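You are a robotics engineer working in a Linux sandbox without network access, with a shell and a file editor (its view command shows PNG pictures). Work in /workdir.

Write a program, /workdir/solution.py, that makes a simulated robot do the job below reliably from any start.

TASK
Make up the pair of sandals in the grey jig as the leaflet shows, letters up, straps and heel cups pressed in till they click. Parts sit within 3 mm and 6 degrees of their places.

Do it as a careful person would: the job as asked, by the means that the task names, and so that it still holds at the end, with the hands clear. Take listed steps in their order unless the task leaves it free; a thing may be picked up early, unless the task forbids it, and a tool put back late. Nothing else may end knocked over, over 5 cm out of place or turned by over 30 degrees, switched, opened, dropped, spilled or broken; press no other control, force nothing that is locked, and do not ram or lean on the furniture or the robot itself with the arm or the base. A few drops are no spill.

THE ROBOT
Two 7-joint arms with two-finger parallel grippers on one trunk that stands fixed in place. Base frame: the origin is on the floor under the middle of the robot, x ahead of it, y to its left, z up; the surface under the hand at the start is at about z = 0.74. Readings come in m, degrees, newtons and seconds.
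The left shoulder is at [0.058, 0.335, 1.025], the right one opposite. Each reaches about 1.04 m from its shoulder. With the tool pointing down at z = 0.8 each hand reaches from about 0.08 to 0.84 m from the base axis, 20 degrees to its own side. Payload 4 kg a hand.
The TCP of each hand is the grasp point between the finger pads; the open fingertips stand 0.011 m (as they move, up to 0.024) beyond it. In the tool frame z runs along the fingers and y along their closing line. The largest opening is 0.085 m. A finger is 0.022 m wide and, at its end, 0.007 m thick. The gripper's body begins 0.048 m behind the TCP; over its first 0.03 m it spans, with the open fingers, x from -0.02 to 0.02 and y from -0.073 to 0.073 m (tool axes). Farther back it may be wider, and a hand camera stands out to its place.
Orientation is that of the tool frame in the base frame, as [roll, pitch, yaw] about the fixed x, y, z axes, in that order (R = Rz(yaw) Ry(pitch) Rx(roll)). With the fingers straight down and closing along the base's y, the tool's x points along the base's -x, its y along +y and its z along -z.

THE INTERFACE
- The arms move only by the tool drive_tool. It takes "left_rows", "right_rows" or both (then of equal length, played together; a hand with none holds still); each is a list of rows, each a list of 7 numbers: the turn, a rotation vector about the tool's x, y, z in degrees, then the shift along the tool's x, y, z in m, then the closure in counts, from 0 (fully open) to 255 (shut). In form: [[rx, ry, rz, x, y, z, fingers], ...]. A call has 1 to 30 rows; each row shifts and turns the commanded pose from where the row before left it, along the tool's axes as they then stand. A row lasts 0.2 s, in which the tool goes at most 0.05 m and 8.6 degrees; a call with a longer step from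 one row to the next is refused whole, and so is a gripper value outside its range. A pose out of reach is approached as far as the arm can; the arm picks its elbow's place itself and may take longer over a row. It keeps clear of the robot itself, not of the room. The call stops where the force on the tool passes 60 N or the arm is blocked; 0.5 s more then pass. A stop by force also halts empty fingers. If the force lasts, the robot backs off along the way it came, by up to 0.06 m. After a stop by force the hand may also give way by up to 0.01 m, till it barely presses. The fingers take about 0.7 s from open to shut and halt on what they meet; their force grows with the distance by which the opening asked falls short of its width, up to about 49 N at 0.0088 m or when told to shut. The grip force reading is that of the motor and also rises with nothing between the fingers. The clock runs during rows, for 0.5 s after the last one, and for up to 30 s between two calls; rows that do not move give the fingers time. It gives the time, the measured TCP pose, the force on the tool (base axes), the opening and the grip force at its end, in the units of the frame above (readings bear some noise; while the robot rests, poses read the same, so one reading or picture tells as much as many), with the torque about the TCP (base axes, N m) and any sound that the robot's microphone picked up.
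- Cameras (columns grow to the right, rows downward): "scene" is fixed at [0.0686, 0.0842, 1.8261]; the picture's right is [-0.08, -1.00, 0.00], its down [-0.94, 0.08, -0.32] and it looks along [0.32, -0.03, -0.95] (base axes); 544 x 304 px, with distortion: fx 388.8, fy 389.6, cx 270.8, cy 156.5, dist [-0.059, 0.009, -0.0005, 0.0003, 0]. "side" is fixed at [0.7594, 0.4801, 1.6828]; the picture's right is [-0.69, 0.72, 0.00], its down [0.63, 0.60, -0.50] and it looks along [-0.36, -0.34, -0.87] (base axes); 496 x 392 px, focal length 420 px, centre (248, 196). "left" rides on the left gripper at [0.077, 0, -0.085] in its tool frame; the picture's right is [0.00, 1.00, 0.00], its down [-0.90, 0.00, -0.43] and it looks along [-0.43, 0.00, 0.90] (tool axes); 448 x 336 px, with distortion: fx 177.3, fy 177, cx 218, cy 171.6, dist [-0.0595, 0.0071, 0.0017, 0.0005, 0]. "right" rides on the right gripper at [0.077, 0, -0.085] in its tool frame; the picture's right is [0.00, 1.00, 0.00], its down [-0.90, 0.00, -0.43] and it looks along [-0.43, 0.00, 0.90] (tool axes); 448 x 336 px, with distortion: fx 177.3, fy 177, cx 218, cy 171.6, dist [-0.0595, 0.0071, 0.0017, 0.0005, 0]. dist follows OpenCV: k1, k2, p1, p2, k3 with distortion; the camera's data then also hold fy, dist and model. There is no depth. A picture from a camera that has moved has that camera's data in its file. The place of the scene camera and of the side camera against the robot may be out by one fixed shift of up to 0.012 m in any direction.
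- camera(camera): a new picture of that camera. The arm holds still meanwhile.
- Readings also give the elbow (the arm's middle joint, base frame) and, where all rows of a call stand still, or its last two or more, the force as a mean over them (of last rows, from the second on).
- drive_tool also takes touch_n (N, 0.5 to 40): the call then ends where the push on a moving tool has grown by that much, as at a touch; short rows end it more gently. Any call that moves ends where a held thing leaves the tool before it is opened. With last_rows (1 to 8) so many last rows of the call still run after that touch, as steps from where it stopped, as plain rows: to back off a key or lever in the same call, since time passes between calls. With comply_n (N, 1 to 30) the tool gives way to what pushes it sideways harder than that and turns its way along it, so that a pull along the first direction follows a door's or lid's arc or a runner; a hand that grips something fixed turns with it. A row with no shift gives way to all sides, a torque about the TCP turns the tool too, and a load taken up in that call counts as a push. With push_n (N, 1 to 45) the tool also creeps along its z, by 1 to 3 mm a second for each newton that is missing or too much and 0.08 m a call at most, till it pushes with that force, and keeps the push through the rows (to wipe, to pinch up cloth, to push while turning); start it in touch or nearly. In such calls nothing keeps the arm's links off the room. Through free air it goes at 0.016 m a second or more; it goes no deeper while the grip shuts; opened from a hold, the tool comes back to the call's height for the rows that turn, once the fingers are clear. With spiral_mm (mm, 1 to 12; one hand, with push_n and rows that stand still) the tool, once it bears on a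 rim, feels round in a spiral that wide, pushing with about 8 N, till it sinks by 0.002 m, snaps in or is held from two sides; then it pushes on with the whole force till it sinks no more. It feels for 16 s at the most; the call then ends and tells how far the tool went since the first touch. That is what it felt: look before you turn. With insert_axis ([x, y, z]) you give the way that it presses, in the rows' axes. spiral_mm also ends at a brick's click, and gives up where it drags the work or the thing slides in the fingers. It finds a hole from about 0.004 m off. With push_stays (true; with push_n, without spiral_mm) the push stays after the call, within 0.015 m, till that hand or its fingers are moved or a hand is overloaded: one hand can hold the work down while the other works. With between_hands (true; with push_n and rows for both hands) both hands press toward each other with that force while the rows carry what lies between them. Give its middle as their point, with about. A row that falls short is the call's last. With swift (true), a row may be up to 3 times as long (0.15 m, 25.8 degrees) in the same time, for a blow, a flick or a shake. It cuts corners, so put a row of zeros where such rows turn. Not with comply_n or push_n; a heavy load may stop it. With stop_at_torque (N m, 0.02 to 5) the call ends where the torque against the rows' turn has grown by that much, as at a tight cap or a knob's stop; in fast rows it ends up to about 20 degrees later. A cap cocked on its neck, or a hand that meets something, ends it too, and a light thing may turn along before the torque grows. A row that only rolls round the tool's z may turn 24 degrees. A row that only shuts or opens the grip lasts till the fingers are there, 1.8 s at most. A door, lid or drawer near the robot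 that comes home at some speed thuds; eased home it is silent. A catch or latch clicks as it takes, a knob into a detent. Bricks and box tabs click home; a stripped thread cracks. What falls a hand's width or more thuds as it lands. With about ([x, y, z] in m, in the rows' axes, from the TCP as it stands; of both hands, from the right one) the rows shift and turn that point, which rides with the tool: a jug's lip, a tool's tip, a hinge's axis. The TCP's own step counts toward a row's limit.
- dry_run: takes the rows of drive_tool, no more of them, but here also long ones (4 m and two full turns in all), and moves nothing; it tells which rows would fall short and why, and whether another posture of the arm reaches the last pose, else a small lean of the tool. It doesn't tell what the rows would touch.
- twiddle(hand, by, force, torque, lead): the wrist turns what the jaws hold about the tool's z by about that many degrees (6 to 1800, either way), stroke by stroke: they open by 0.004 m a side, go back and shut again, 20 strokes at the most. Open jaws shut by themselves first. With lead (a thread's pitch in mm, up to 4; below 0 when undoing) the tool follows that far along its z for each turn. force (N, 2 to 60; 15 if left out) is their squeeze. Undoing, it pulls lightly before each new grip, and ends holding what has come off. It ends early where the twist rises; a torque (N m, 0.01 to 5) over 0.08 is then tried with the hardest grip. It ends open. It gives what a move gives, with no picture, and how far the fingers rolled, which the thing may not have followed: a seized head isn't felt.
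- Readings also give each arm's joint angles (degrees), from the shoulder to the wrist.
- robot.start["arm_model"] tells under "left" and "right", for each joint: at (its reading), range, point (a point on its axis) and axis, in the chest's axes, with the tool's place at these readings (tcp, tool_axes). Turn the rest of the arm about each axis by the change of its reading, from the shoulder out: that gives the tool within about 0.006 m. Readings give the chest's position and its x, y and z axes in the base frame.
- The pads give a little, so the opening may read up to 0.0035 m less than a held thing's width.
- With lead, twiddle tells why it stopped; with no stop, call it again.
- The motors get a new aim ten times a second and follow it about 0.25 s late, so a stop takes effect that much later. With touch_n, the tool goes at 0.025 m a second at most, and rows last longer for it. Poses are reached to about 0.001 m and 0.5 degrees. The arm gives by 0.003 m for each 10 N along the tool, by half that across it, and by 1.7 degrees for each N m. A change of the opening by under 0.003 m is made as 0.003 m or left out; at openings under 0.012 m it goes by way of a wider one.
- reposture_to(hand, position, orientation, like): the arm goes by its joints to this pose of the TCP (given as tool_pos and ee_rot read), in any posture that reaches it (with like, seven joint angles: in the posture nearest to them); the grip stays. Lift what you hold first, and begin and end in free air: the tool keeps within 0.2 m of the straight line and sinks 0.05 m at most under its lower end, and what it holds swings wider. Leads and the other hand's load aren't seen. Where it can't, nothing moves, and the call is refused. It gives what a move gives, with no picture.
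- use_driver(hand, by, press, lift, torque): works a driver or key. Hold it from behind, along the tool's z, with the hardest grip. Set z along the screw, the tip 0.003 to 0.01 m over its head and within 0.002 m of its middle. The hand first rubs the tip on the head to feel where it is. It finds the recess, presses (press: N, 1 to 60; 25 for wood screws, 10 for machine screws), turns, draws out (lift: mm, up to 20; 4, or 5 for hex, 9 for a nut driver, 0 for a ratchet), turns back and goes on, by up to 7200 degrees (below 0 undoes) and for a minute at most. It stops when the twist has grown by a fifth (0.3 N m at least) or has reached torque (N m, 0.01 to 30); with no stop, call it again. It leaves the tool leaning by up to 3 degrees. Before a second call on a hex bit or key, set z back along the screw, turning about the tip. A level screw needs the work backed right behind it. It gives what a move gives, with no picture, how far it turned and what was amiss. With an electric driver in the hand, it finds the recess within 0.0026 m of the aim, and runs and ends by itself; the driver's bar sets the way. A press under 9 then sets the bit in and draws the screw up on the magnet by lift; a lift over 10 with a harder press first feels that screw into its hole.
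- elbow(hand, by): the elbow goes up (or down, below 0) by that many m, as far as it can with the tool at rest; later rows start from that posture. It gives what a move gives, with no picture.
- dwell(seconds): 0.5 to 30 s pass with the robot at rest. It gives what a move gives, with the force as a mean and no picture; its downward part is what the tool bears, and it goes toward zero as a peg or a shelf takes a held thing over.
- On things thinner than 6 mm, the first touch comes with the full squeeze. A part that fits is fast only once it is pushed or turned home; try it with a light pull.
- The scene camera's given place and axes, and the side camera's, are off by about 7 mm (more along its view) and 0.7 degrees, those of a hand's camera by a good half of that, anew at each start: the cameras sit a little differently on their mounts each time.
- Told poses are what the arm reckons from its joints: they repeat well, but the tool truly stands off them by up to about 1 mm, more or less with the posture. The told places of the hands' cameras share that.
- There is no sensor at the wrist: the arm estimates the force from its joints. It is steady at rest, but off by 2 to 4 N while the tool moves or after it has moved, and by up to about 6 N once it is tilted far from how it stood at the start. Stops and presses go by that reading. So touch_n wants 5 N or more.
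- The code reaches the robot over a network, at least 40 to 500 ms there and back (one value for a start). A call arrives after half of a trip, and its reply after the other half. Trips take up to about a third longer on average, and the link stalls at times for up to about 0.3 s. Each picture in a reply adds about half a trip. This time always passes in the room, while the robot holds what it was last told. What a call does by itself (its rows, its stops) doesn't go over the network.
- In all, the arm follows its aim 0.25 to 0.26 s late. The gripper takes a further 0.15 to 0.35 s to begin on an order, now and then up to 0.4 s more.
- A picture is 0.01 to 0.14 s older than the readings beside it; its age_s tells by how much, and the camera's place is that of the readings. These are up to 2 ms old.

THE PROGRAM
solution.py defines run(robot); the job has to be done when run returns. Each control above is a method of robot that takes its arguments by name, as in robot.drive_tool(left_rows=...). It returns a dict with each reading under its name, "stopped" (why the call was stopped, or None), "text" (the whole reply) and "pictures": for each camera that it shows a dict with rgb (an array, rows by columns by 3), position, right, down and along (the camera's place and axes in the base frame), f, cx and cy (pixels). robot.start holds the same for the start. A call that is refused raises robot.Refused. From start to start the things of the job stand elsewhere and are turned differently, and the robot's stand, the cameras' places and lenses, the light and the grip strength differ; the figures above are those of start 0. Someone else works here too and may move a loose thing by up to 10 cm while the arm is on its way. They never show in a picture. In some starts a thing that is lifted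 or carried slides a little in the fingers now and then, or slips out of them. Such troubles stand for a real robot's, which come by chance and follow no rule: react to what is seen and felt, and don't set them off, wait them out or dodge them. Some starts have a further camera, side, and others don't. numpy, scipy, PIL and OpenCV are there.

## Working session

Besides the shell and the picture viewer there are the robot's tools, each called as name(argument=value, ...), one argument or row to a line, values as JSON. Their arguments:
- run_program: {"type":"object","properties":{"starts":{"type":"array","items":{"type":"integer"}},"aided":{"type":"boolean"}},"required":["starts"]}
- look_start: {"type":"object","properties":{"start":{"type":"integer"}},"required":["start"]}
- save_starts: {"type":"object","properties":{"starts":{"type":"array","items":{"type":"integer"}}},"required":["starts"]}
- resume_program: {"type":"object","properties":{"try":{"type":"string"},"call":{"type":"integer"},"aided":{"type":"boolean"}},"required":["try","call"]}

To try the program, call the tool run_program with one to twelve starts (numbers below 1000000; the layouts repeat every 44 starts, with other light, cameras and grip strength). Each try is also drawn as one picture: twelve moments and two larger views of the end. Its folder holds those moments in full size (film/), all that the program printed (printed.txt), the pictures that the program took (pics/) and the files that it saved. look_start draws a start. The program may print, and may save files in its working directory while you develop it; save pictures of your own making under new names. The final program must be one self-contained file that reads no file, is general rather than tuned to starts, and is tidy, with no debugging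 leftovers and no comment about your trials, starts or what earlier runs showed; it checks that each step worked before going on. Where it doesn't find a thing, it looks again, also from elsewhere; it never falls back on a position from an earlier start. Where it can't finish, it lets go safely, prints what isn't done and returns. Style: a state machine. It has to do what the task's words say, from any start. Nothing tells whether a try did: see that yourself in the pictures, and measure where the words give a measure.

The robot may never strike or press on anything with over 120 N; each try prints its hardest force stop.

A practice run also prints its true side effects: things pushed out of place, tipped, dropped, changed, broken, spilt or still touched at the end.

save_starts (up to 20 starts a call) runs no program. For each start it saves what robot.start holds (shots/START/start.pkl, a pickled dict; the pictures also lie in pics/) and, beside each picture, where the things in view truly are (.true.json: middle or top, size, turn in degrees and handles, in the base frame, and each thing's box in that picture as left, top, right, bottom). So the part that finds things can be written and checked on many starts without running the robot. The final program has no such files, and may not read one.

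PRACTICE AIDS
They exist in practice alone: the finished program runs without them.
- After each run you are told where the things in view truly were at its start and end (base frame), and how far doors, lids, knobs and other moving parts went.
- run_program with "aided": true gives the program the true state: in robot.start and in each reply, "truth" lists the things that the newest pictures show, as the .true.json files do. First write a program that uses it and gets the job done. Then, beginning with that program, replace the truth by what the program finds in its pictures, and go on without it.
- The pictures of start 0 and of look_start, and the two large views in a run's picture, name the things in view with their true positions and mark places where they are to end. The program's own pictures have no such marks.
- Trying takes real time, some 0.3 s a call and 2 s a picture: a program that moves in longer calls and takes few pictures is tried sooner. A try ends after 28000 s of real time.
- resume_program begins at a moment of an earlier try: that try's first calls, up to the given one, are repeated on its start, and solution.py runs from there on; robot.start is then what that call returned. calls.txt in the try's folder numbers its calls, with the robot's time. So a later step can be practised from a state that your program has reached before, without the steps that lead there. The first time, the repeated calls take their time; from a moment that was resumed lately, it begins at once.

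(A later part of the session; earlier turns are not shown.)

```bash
            plan.drop = max(0, -hand_room(relief, np.array([plan.goal @ plan.grasp]), self.arm.opening)[0])
            if self.fitting and plan.drop > max(self.step.most_drop + 2, self.step.depth - 5):
                return State.LAY_ASIDE
            above = shift(Z * max(plan.drop + 4, self.step.depth + 4 if self.fitting else 12)) @ plan.goal
            distance, angle = self.part.shape.difference(self.part.pose, above)
            self.arm.follow([above @ plan.grasp], stride=10)
            if distance < 3.5 and angle < 2 + 100 / self.part.shape.radius ** 1.2:
                break
        return State.LOWER

    def lower(self):
        above = self.arm.pose
        short = self.arm.feel([shift(Z * (above[2, 3] - self.plan.release[2, 3] - 2)) @ self.plan.release,
                               self.plan.release], self.TOUCH)
        if not self.fitting or short < 1.5 or self.plan.drop + short < self.step.depth - 5:
            return State.RELEASE
        self.snags += 1
        self.arm.follow([above], stride=8)
        return State.ALIGN if self.snags < 3 else State.LAY_ASIDE

    def lay_aside(self):
        """Finds a free spot for a part that cannot go where it was meant to."""
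        self.snags += 1
        held = [np.array([value]) for value in (inverse(self.hold), self.plan.width, self.plan.opening, 0.0)]
        plan = self.snags < 6 and Planner(self.scene, self.part, [self.arm], self.failures).parking(pickups=held)
        if plan:
            self.fitting, self.plan = False, plan
            return State.CARRY
        self.arm.feel([shift(Z * -self.arm.pose[2, 3]) @ self.arm.pose], self.TOUCH)
        return State.RELEASE

    def release(self):
        if self.hold is not None:
            self.part.pose, self.hold = self.arm.pose @ self.hold, None
        self.arm.grip(self.plan.opening)
        self.arm.follow([self.arm.pose @ shift(0, 0, -STANDOFF)], stride=15)
        return State.INSPECT

    def inspect(self):
        """Sees where the part has come to rest."""
        place = self.part.centre
        self.look_around([shift(place + offset) @ DOWN for offset in ((-60, 45, 55), (-60, -45, 55), (-10, 0, 55))], place)
        return State.SURVEY if self.part not in self.scene.parts and self.scene.missing(self.part.name) else State.CHOOSE

    def press(self):
        """Presses the part home with the shut fingertips, and checks its height and its click."""
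        step, part = self.step, self.part
        tips = DOWN @ shift(0, 0, -fingertip(0))
        first = shift(moved(part.shape.twin(part.pose, step.goal), part.shape.top)) @ tips
        home = shift(moved(step.goal, part.shape.top)) @ tips
        self.use(min(self.arms, key=lambda arm: arm.strain(home) + 2 * (arm is not self.arm)))
        arm = self.arm
        if not self.travel(shift(Z * 22) @ first, [home]):
            return State.SURVEY
        arm.grip(0)
        arm.follow([shift(Z * 5) @ first])
        arm.feel([first, shift(Z * -4) @ home], self.TOUCH)
        for force in (22, 34, 45) if step.clicks else (10,):
            arm.stay(6, push_n=force)
            if arm.clicked:
                break
        proud = arm.pose[2, 3] - home[2, 3]
        arm.follow([shift(Z * 25) @ arm.pose], stride=15)
        if abs(proud) > 3 or step.clicks and not arm.clicked:
            return State.INSPECT
        step.part, part.fitted, part.pose = part, True, step.goal
        arm.clicked, self.failures = False, []
        print("Fitted the", step)
        return State.CHOOSE

    def finish(self):
        """Sets down whatever is still held, and takes the hands away."""
        if self.hold is not None:
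            self.arm.feel([shift(Z * -self.arm.pose[2, 3]) @ self.arm.pose], self.TOUCH)
            self.release()
        self.use(None)
        return State.END


def run(robot):
    Job(robot).run()
EOF
python3 - <<'EOF'
s=open('/workdir/src/50_arm.py').read()
s=s.replace('''on the far side
''','''on the far side
REST = np.array([330.0, 540.0, 1040.0])
REST_JOINTS = [-105, 20, -80, 100, 20, 76, 35]
''')
s=s.replace('''        self.asked_opening, self.bias = OPEN, np.zeros(3)
''','''        self.asked_opening, self.bias, self.clicked = OPEN, np.zeros(3), False
''')
s=s.replace('''_width"]
''','''_width"]
        self.twist = -SIDE[self.hand] * reply[f"{self.hand}_joint angles"][6]
        self.clicked |= "snap" in reply["text"] or "click" in reply["text"]
''')
s=s.replace('''    def look(self):''','''    @property
    def resting_pose(self):
        return inverse(self.camera.bench) @ shift(REST * (1, SIDE[self.hand], 1)) @ DOWN

    def rest(self):
        """Goes out of the other arm's way, into a posture far from the joints' ends."""
        position = REST * (1, SIDE[self.hand], 1) / 1000
        self.note(self.robot.reposture_to(hand=self.hand, position=position.tolist(), orientation=[180, 0, 0],
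                                          like=REST_JOINTS))

    def look(self):''')
s=s.replace('''    def rows(self, poses):''','''    def within_reach(self, tool):
        """The tool pose, moved level toward or away from the shoulder as far as need be."""
        for _ in range(30):
            span = self.posture(tool)[0]
            wrist = moved(tool, -WRIST_TO_TOOL * Z)
            outward = unit((wrist - moved(inverse(self.camera.bench), self.shoulder)) * (1, 1, 0))
            tool = shift(outward * (np.clip(span, 265, 722) - span)) @ tool
        return tool

    def rows(self, poses):''')
s=s.replace('''    def stay(self''','''    def feel(self, poses, touch):
        """Moves slowly through the poses, one by one, up to a touch; gives the distance left."""
        for pose in poses:
            if not self.follow([pose], stride=3, touch_n=touch):
                break
        return length((self.pose - poses[-1])[:3, 3])

    def stay(self''')
s=s.replace('''        self.asked_opening = float(opening)
        self.stay(2)''','''        if opening != self.asked_opening:
            self.asked_opening = float(opening)
            self.stay(2)''')
open('/workdir/src/50_arm.py','w').write(s)
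s=open('/workdir/src/00_head.py').read()
s=s.replace('''def moved(''','''def rigid(pose):
    """The pose with its axes set square and to unit length."""
    left, _, right = np.linalg.svd(pose[:3, :3])
    return frame(*(left @ right).T, pose[:3, 3])


def moved(''')
open('/workdir/src/00_head.py','w').write(s)
s=open('/workdir/src/20_vision.py').read()
s=s.replace('''        told[:3, :3] = Rotation.from_matrix(told[:3, :3]).as_matrix()
        self.tool_in_base = told @''','''        self.tool_in_base = rigid(told) @''')
a=s.index('def calibrate')
s=s[:a]+s[a:].replace('def calibrate(camera, views, screens=()):','def calibrate(camera, views):').replace(', screens)',')').replace('''the bench's pose to the fixtures.
    Gives the share of the fixtures' edges that are then seen in their places."""''','''the bench's pose to the fixtures;
    sets the gains so that the jig shows in its own grey. Tells whether the fixtures were seen."""''').replace('''    camera.mount = CAMERA_MOUNT
''','''    camera.mount, guess = CAMERA_MOUNT, camera.bench
''')
a=s.index('    return Edges.joined([view.edges(BENCH, ORIGIN, 2)'); b=s.index('    points = lattice(box((-100')
s=s[:a]+'''    if Edges.joined([view.edges(BENCH, ORIGIN, 2) for view in views]).support() < 0.55:
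        camera.mount, camera.bench = CAMERA_MOUNT, guess
        return False
'''+s[b:].rstrip()+'\n    return True\n\n\n'
open('/workdir/src/20_vision.py','w').write(s)
s=open('/workdir/src/30_find.py').read()
s=s.replace("show together, or None.","show together.").replace("if poses else None","if poses else ORIGIN")
open('/workdir/src/30_find.py','w').write(s)
EOF
cd tools; export OMP_NUM_THREADS=1 OPENBLAS_NUM_THREADS=1; python3 t8.py | grep -v mount | cut -c1-170; cat > t11.py <<'EOF'
from core import *
class R: pass
def setup(n):
    r=R(); r.start=st(n); j=Job(r); V,c=survey(n)
    for a in j.arms: a.camera=c[a.hand]
    j.scene.parts=[Part(*a) for a in pickle.load(open(f'/workdir/dev/parts{n}.pkl','rb'))]; j.scene.leaflet=find_leaflet(V); return j
def show(j):
    p=j.plan; a=j.part.pose@p.grasp; f=lambda a:'%d/%d'%(length(swing_and_heading(a)[0]),swing_and_heading(a)[1])
    return '%s %s %s c%.1f w%.0f+%.0f d%.1f %s>%s'%('FIT' if j.fitting else 'PARK%s'%p.goal[:2,3].round(),j.part.name[:6],p.arm.hand[0],p.cost,p.width,p.opening-p.width,p.drop,f(a),f(p.release))
if __name__=='__main__':
  for n in [int(a) for a in sys.argv[1:]]:
    j=setup(n); print('==',n,j.scene.leaflet[:,:2].ravel())
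    while True:
        t=time.time(); s=j.choose()
        if s is State.APPROACH: print('  ',show(j),'%.0fs'%(time.time()-t)); j.part.pose=j.plan.goal
        elif s is State.PRESS: j.part.fitted=True; j.step.part=j.part
        else: print('  ',s,j.step); break
EOF
python3 t11.py 28 40
```

```text
multiprocessing.pool.RemoteTraceback: 
"""
Traceback (most recent call last):
  File "/workdir/tools/t8.py", line 4, in one
    V,c=survey(n); S=Scene(); T=truths(n); t=time.time()
        ~~~~~~^^^
  File "/workdir/tools/core.py", line 23, in survey
    c.bench=truebench(n)@shift(5,-5,0)@turn(Z,1); vs=[v for v in V if v.camera is c]; t=time.time(); s=calibrate(c,vs); balance_colours(c,vs); e=inverse(CAMERA_MOUNT)@c.mount
                                                                                                                        ^^^^^^^^^^^^^^^
NameError: name 'balance_colours' is not defined
"""

The above exception was the direct cause of the following exception:

Traceback (most recent call last):
  File "/workdir/tools/t8.py", line 14, in <module>
    with mp.Pool(2) as p: p.map(one,[int(a) for a in sys.argv[1:]] or sorted(SURV))
                          ~~~~~^^^^^^^^^^^^^^^^^^^^^^^^^^^^^^^^^^^^^^^^^^^^^^^^^^^^
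NameError: name 'balance_colours' is not defined
Traceback (most recent call last):
  File "/workdir/tools/t11.py", line 12, in <module>
    j=setup(n); print('==',n,j.scene.leaflet[:,:2].ravel())
  File "/workdir/tools/t11.py", line 4, in setup
    r=R(); r.start=st(n); j=Job(r); V,c=survey(n)
                                        ~~~~~~^^^
  File "/workdir/tools/core.py", line 23, in survey
    c.bench=truebench(n)@shift(5,-5,0)@turn(Z,1); vs=[v for v in V if v.camera is c]; t=time.time(); s=calibrate(c,vs); balance_colours(c,vs); e=inverse(CAMERA_MOUNT)@c.mount
                                                                                                                        ^^^^^^^^^^^^^^^
NameError: name 'balance_colours' is not defined
```

```bash
cd /workdir; ls; wc -l src/*.py tools/*.py
```

```text
dev
pics
runs
shots
solution.py
src
start0
tools
v
   125 src/00_head.py
   279 src/10_shapes.py
   268 src/20_vision.py
   116 src/30_find.py
   145 src/35_scene.py
   142 src/50_arm.py
   200 src/60_plan.py
   360 src/70_job.py
    27 tools/core.py
    52 tools/geo.py
    17 tools/lay.py
    35 tools/m1.py
     9 tools/m2.py
    10 tools/m3.py
    21 tools/m4.py
    25 tools/m5.py
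    17 tools/t1.py
    37 tools/t10.py
    17 tools/t11.py
     8 tools/t2.py
    44 tools/t3.py
     4 tools/t4.py
    12 tools/t5.py
    12 tools/t6.py
     9 tools/t7.py
    14 tools/t8.py
    24 tools/t9.py
    20 tools/u.py
  2049 total
```

```bash
cd /workdir; cat src/00_head.py src/10_shapes.py
```

```text
"""Makes up the pair of sandals in the jig, step by step as the leaflet shows.

The hand cameras find the bench and fit a model of each part to their pictures. A planner
picks a grasp that is clear of the surroundings both where the part lies and where it goes;
a part that cannot be fitted from where it lies is first laid down afresh. A state machine
(class Job) runs the steps and checks each of them. Lengths are in mm, angles in degrees.
"""
import itertools
from dataclasses import dataclass
from enum import Enum, auto
from functools import cached_property, lru_cache

import cv2
import numpy as np
from scipy.interpolate import CubicSpline
from scipy.spatial import ConvexHull
from scipy.spatial.transform import Rotation

HANDS = ("left", "right")
SIDE = {"left": 1, "right": -1}
X, Y, Z = np.eye(3)
ORIGIN = np.eye(4)
AHEAD = np.array([530.0, 0.0, 740.0])  # the work surface in front of the robot, in its base frame


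# ---------------------------------------------------------------- geometry

def shift(*offset):
    """The pose that only shifts, by a vector or by x, y, z."""
    pose = np.eye(4)
    pose[:3, 3] = np.ravel(offset)
    return pose


def turn(axis, degrees=1.0):
    """The pose that only turns, by the rotation vector axis * degrees."""
    pose = np.eye(4)
    pose[:3, :3] = cv2.Rodrigues(np.radians(degrees) * np.asarray(axis, float))[0]
    return pose


def frame(x, y, z, origin):
    pose = np.eye(4)
    pose[:3] = np.column_stack([x, y, z, origin])
    return pose


def inverse(pose):
    return np.linalg.inv(pose)


def rigid(pose):
    """The pose with its axes set square and to unit length."""
    left, _, right = np.linalg.svd(pose[:3, :3])
    return frame(*(left @ right).T, pose[:3, 3])


def moved(pose, points):
    """The points as a pose, or each of an array of poses, puts them."""
    origin = pose[:3, 3] if pose.ndim == 2 else pose[:, None, :3, 3]
    return np.asarray(points) @ np.swapaxes(pose[..., :3, :3], -1, -2) + origin


def unit(vectors):
    return vectors / (np.linalg.norm(vectors, axis=-1, keepdims=True) + 1e-12)


def length(vectors):
    return np.linalg.norm(vectors, axis=-1)


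def angle_between(a, b):
    return np.degrees(np.arccos(np.clip(np.sum(a * b, axis=-1), -1, 1)))


def rotation_vector(pose):
    return Rotation.from_matrix(pose[..., :3, :3]).as_rotvec(degrees=True)


def nudged(pose, step, pivot):
    """The pose turned by step[:3] about the pivot and shifted by step[3:]."""
    return shift(pivot + step[3:]) @ turn(step[:3]) @ shift(-pivot) @ pose


def wrapped(degrees):
    return (degrees + 180) % 360 - 180


def box(xs, ys, zs):
    """An upright box as its lowest and its highest corner."""
    return np.sort(np.array([xs, ys, zs], float).T, axis=0)


def corners(limits):
    return np.array(list(itertools.product(*limits.T)))


def lattice(limits, pitch):
    """Points that fill a box, about a pitch apart."""
    axes = [np.linspace(low, high, int(np.ceil((high - low) / pitch)) + 1) for low, high in limits.T]
    return np.stack(np.meshgrid(*axes, indexing="ij"), axis=-1).reshape(-1, 3)


def within(limits, points):
    return np.all((points > limits[0]) & (points < limits[1]), axis=-1)


def ring(x, y, z, radius, count=12):
    angles = np.linspace(0, 2 * np.pi, count, endpoint=False)
    return np.column_stack([x + radius * np.cos(angles), y + radius * np.sin(angles), np.full(count, z)])


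def thinned(points, pitch):
    """One of the points from each cell of a grid."""
    return points[np.unique(np.floor(points / pitch), axis=0, return_index=True)[1]]


def behind_boxes(eye, points, boxes):
    """Which of the points the boxes hide from the eye."""
    rays = points - eye
    crossings = (boxes[None] - eye) / np.where(rays == 0, 1e-9, rays)[:, None, None]
    enter, leave = crossings.min(axis=2).max(axis=2), crossings.max(axis=2).min(axis=2)
    return ((enter < leave) & (leave > 0) & (enter < 1)).any(axis=1)


# ---------------------------------------------------------------- shapes of the things

def marks_along(path, face=Z, contrast=0, pitch=4.0):
    """Edge marks along a path on a face, as rows of point, outward direction, face normal and
    contrast. Outward is to the right of the path; contrast is 1 where the outside is the
    brighter side, -1 where it is the darker one and 0 where it is just another colour."""
    path = np.asarray(path, float)
    run = np.r_[0, np.cumsum(length(np.diff(path, axis=0)))]
    count = max(1, round(run[-1] / pitch))
    stations = (np.arange(count) + 0.5) * run[-1] / count
    leg = np.searchsorted(run, stations) - 1
    along = unit(path[leg + 1] - path[leg])
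    points = path[leg] + along * (stations - run[leg])[:, None]
    return np.column_stack([points, np.cross(along, face), np.tile([*face, contrast], (count, 1))])


def hole_marks(x, y, z, radius, count=8, contrast=1):
    return np.column_stack([ring(x, y, z, radius, count), ring(0, 0, 0, 1, count),
                            np.tile([*Z, contrast], (count, 1))])


def rim_marks(limits, pitch):
    """Marks round the top of a box, whose edges are slightly bevelled."""
    (x0, y0, _), (x1, y1, z) = limits - (0, 0, 0.7)
    return marks_along([(x0, y0, z), (x1, y0, z), (x1, y1, z), (x0, y1, z), (x0, y0, z)], pitch=pitch)


GLYPHS = {"left": [[(0.5, 0.3), (-0.4, 0.3)], [(-0.5, 0.2), (-0.5, -0.3)]],
          "right": [[(-0.5, 0.3), (-0.1, 0.3)], [(0.1, 0.3), (0.4, 0.3)], [(0.5, 0.2), (0.5, -0.12)],
                    [(0.34, -0.32), (0.16, -0.32)], [(0, 0.2), (0, 0.1)], [(-0.16, -0.09), (-0.5, -0.34)]]}


def letter_marks(side, centre, height, stroke, contrast):
    marks = []
    for line in GLYPHS[side]:
        ends = centre + height * np.column_stack([line, (0, 0)])
        for path in (ends, ends[::-1]):
            edge = marks_along(path, contrast=contrast, pitch=height / 10)
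            edge[:, :3] += edge[:, 3:6] * stroke / 2
            marks.append(edge)
    return np.vstack(marks)


@dataclass
class Pinch:
    """A place where the jaws can close on a part."""
    patch: list  # points midway between the jaws, which the pads should cover
    axis: np.ndarray  # the closing line
    reach: float  # how far to either side the part belongs between the jaws
    cost: float = 0.0
    pitches: range = range(-180, 180, 5)  # turns of the tool about the closing line


class Shape:
    """A rigid thing of convex pieces. It is fitted by its edge marks or else by its colour's outline."""
    symmetries = np.array([ORIGIN])
    least_support = 0.45  # the share of its edges that has to show for the thing to count as seen
    lying = ORIGIN  # how it is turned when laid down

    def __init__(self, pieces, colour=None, marks=None):
        self.pieces, self.colour, self.marks = pieces, colour, marks
        self.vertices = np.vstack(pieces)
        self.starts = np.cumsum([0] + [len(piece) for piece in pieces])
        self.centre = (self.vertices.min(axis=0) + self.vertices.max(axis=0)) / 2
        self.radius = length(self.vertices - self.centre).max()
        self.boxes = np.array([(piece.min(axis=0), piece.max(axis=0)) for piece in pieces])

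    @cached_property
    def cloud(self):
        """Points all over the surface."""
        points = []
        for piece in self.pieces:
            for a, b, c in piece[ConvexHull(piece).simplices]:
                steps = int(max(length(b - a), length(c - a), length(c - b)) / 1.5) + 1
                i, j = np.tril_indices(steps + 1)
                points.append(a + np.outer(i - j, b - a) / steps + np.outer(j, c - a) / steps)
        return thinned(np.vstack(points), 1.5)

    @cached_property
    def body(self):
        """The points that stay out in the open when the thing's pegs are in their holes."""
        return self.cloud[self.cloud[:, 2] > -5.1]

    def twin(self, pose, like):
        """Of the poses in which the thing looks just as in this one, the nearest to another."""
        twins = pose @ self.symmetries
        return twins[np.sum(twins[:, :3, :3] * like[:3, :3], axis=(1, 2)).argmax()]

    def difference(self, pose, other):
        """The distance and the angle between two poses."""
        change = inverse(other) @ self.twin(pose, other)
        return length(moved(change, self.centre) - self.centre), length(rotation_vector(change))


PEG_LENGTH = 18.0
PEG_RADIUS = 2.2


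def peg(x, y):
    return np.vstack([ring(x, y, 0, PEG_RADIUS, 10), ring(x, y, 3 - PEG_LENGTH, PEG_RADIUS, 10),
                      ring(x, y, -PEG_LENGTH, 0.7, 10)])


def mirrored_spline(half, count):
    """Points and directions of a curve through rows that begin with y, and their mirror images."""
    half = np.array(half, float)
    other = half[-2::-1].copy()
    other[:, 0] *= -1
    curve = CubicSpline(np.linspace(0, 1, 2 * len(half) - 1), np.vstack([half, other]))
    stations = np.linspace(0, 1, count)
    return curve(stations), curve(stations, 1)


class Strap(Shape):
    """An arch over y with z up and the origin between the undersides of its two collars."""
    BAND, THICKNESS = 14.0, 3.0
    symmetries = np.array([ORIGIN, turn(Z, 180)])
    lying = turn(Y, 90)

    def __init__(self, colour, arch):
        points, slopes = mirrored_spline(arch, 21)
        self.line = np.insert(points, 0, 0, axis=1)
        self.normals = unit(np.cross(np.insert(slopes, 0, 0, axis=1), X))
        self.span = arch[0][0]
        sections = [[point + normal * self.THICKNESS * a + X * self.BAND * b
                     for a in (-0.5, 0.5) for b in (-0.5, 0.5)]
                    for point, normal in zip(self.line, self.normals)]
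        pieces = [np.array(a + b) for a, b in zip(sections, sections[1:])]
        for y in (-self.span, self.span):
            pieces += [corners(box((-7, 7), (y - 3.5, y + 3.5), (0, 3.5))), peg(0, y)]
        super().__init__(pieces, colour)
        bulge = self.line[self.line[:, 1].argmax(), 2]
        self.pinches = [Pinch([(x, 0, bulge + z) for x in (-5, 0, 5) for z in (-6, -2, 2)], Y, 40)]
        self.pinches += [Pinch([self.line[i] + X * x for x in (-4, 0, 4)], self.normals[i], 6.5, 0.9)
                         for i in range(2, 19, 2)]
        self.top = self.line[10] + Z * self.THICKNESS / 2


class Cup(Shape):
    """A wall that is open toward x, with the origin under its rim between the two front pegs."""
    THICKNESS = 3.0
    PEGS = ((0, 18.75), (0, -18.75), (-40.5, 0))

    def __init__(self, rim):
        self.line, slopes = (rows[:, [1, 0, 2]] for rows in mirrored_spline(rim, 21))
        self.normals = unit(np.cross(slopes, Z))
        sections = [[point * (1, 1, height) + normal * self.THICKNESS * a for a in (-0.5, 0.5) for height in (0, 1)]
                    for point, normal in zip(self.line, self.normals)]
        pieces = [np.array(a + b) for a, b in zip(sections, sections[1:])]
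        for x, y in self.PEGS:
            pieces += [np.vstack([ring(x, y, 0, 3.5, 8), ring(x, y, 3, 3.5, 8)]), peg(x, y)]
        super().__init__(pieces, "green")
        self.pinches = [Pinch([(x, 0, z) for x in (-18, -12, -6) for z in (6, 12, 18)], Y, 40)]
        self.pinches += [Pinch([self.line[i] - Z * z for z in (3, 8, 13)], self.normals[i], 6.5, 0.9)
                         for i in range(2, 19, 4)]
        self.top = self.line[10]


class Cushion(Shape):
    """A disc about z with the origin in its middle."""
    symmetries = np.array([turn(X, flip) @ turn(Z, spin) for flip in (0, 180) for spin in range(0, 360, 15)])

    def __init__(self):
        rings = [ring(0, 0, z, radius, 24) for z, radius in ((-5, 11.3), (-4.4, 11.9), (4.4, 11.9), (5, 11.3))]
        super().__init__([np.vstack(rings)], "orange")
        self.pinches = [Pinch([Z * z for z in (-1.5, 0, 1.5)], axis, 20, pitches=range(-180, 180, 10))
                        for axis in ring(0, 0, 0, 1, 24)[:12]]
        self.top = 5 * Z


class Sole(Shape):
    """One layer, toe toward x, with the origin under its middle."""
    # x, outer edge and inner edge of a left sole
    OUTLINE = ((-92.5, 4.5, -4.5), (-91, 8.9, -8.9), (-89, 11.6, -11.6), (-85, 14.7, -14.7),
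               (-79, 17.7, -17.6), (-71, 20.4, -20.1), (-59, 23.2, -21.9), (-44, 26.3, -22.6),
               (-29, 29.2, -22.2), (-19, 30.9, -22.7), (-9, 32.3, -24.0), (1, 33.7, -27.1),
               (11, 34.9, -31.1), (21, 35.0, -33.6), (31, 34.0, -34.6), (41, 32.4, -34.8),
               (51, 29.6, -34.1), (61, 25.6, -32.0), (71, 19.9, -29.1), (79, 14.9, -26.0),
               (86, 8.7, -21.9), (90, 4.0, -18.5), (92.5, -1.5, -12.5))
    PEG_HOLES = ((46, 24.5), (13, 23.45), (-20, 18.5), (-44, 18.75))
    DOWELS = ((-33, 0), (68, -9))
    CUSHION_HOLE = -63
    least_support = 0.78

    def __init__(self, side, layer, thickness, colour):
        self.layer, self.thickness = layer, thickness
        sign, top = SIDE[side], thickness
        self.outline = np.array([(x, *sorted((sign * a, sign * b))) for x, a, b in self.OUTLINE])
        pieces = [np.array([(x, y, z) for x, *ys in pair for y in ys for z in (0, top)])
                  for pair in zip(self.outline, self.outline[1:])]
        path = [(x, low, top) for x, low, _ in self.outline]
        path += [(x, high, top) for x, _, high in self.outline[::-1]]
        upper = marks_along(path + path[:1])
        lower = np.column_stack([upper[:, :3] - Z * top, np.tile(-Z, (len(upper), 1)), upper[:, 3:6], upper[:, 9]])
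        black = colour == "black"
        self.letter = letter_marks(side, np.array([14, 0, top]), 22, 4 if black else 3, -1 if black else 1)
        marks = [upper, lower, self.letter]
        if black:
            pieces += [np.vstack([ring(x, sign * y, z, 2.5, 6) for z in (top, 19)]) for x, y in self.DOWELS]
        else:
            marks += [hole_marks(x, s * y, top, 2.65) for x, y in self.PEG_HOLES for s in (1, -1)]
            marks += [hole_marks(-84.5, 0, top, 2.65)] + [hole_marks(x, sign * y, top, 3) for x, y in self.DOWELS]
        if layer == "footbed":
            marks.append(hole_marks(self.CUSHION_HOLE, 0, top, 12.4, 16, 0))
        super().__init__(pieces, colour, np.vstack(marks))
        self.pinches = [Pinch([(x + along, 0, z) for along in (-7, 0, 7) for z in (1, 3, 5)],
                              turn(Z, sign * skew)[:3, 1], 50, cost, range(-20, 21, 5))
                        for x, skew, cost in ((28, -5, 0), (-25, 3, 0.8))]
        self.top = np.array([14, 0, top])


SHAPES = {
    "cushion": Cushion(),
    "red strap": Strap("red", [(24.5, 2), (25.1, 9.4), (22.7, 15.6), (17, 20.3), (8.8, 23), (0, 23.8)]),
    "yellow strap": Strap("yellow", [(23.45, 2), (24.1, 12.4), (22.3, 20.5), (17.3, 27.3), (8.9, 31.6), (0, 32.9)]),
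    "blue strap": Strap("blue", [(18.5, 2), (21.4, 16.2), (21.2, 27.3), (17.3, 35.4), (9.8, 40.4), (0, 42.1)]),
    "heel cup": Cup([(19.4, 3.4, 14), (20.3, -8, 20.3), (19.7, -20, 24.7), (15.4, -31.2, 28), (8.2, -38, 29.5),
                     (0, -40.5, 30)]),
}
LAYERS = {"outsole": (6, "black"), "midsole": (6, "white"), "footbed": (8, "cork")}
SHAPES.update({f"{side} {layer}": Sole(side, layer, *LAYERS[layer]) for layer in LAYERS for side in HANDS})

# The bench, with the origin on its top under the middle of the jig and x toward the leaflet.
SANDAL_Y = 62.0
SANDAL_TOP = 32.0
JIG = box((-115, 115), (-125, 125), (0, 12))
HOLDERS = [box((-150, -74), (s * 152, s * 432), (0, 15)) for s in (1, -1)]
RACKS = [box((-30, 122), (s * 155, s * 429), (0, 8)) for s in (1, -1)]
RESTS = [box((x - 6, x + 6), (s * y - 15, s * y + 15), (0, 20))
         for x in (-10, 98) for y in (190, 291.5, 393) for s in (1, -1)]
PINS = [box((x - 4, x + 4), (s * y - 4, s * y + 4), (0, 24)) for s in (1, -1)
        for x, y in ((97, 47.5), (58.5, 25), (55.5, 95), (-68, 36.5), (-68, 88.5), (-97, 62))]
FIXTURES = np.array([JIG] + HOLDERS + RACKS + RESTS + PINS)
BENCH_TOP = box((-183, 200), (-467, 467), (-20, 0))
WORK_AREA = box((-230, 260), (-600, 600), (-25, 110))
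NEIGHBOURS = [box((-180, 400), (600, 790), (0, 150)), box((-180, 85), (-790, -508), (0, 40)),
              box((110, 400), (-790, -640), (0, 260))]  # other people's things, to be kept clear of
LEAFLET_SLOPE, LEAFLET_HEIGHT = 1.9, 280.0
BENCH = Shape([corners(limits) for limits in FIXTURES], marks=np.vstack(
    [rim_marks(JIG, 6)] + [rim_marks(limits, 8) for limits in HOLDERS + RACKS]
    + [letter_marks(side, np.array([0, SIDE[side] * SANDAL_Y, 12]), 30, 4, 1) for side in HANDS]))

# The gripper, in the tool frame.
OPEN = 85.0
PAD_HALF_WIDTH, FINGER_THICKNESS = 11.0, 13.0
TIP_BOXES, FRONT_BOXES = 6, 13
CAMERA_MOUNT = shift(77, 0, -85) @ turn(Y, -25.5) @ turn(Z, 90)


def fingertip(opening):
    """How far the fingertips stand beyond the tool's centre point at this opening."""
    return np.sqrt(57.5 ** 2 - (opening / 2 - 5.5) ** 2) - 35.0


def gripper_boxes(opening):
    """The boxes that make up the hand: first the fingertips, then the rest of what its camera sees."""
    tip, half = fingertip(opening), opening / 2
    fingers = [((-11, 11), (half, half + 7.5), (tip - 38, tip)),
               ((-8, 8), (half, half + 10.5), (tip - 38, tip - 3)),
               ((-8, 8), (half, half + 13), (tip - 38, tip - 8)),
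               ((-19.5, 19.5), (half, half + 16), (tip - 56, tip - 38)),
               ((-14, 14), (half, half + 33), (tip - 62, tip - 38)),
               ((-19.5, 19.5), (half * 0.55, half / 2 + 57), (-95, tip - 56))]
    boxes = [box(xs, np.multiply(ys, s), zs) for xs, ys, zs in fingers for s in (1, -1)]
    return np.array(boxes + [box((-20, 20), (-42, 42), (-100, -48)), box((-38, 38), (-38, 38), (-260, -98)),
                             box((-53, -24), (-18, 18), (-123, -84)), box((55, 105), (-22, 22), (-120, -76)),
                             box((0, 88), (-47, 47), (-172, -138)), box((-55, 55), (-55, 55), (-360, -260))])


def pad_shape(opening):
    """The light grey sides of the two fingertips, which face the hand's camera."""
    tip, marks = fingertip(opening), []
    for s in (1, -1):
        low, high = sorted((s * (opening / 2 + 2.0), s * (opening / 2 + 7.3)))
        path = [(11, low, tip - 10), (11, low, tip - 35.3), (11, high, tip - 35.3), (11, high, tip - 10)]
        marks += [marks_along(leg, X, -1, 1.5) for leg in zip(path, path[1:])]
    return Shape([corners(limits) for limits in gripper_boxes(opening)[:2]], marks=np.vstack(marks))
```

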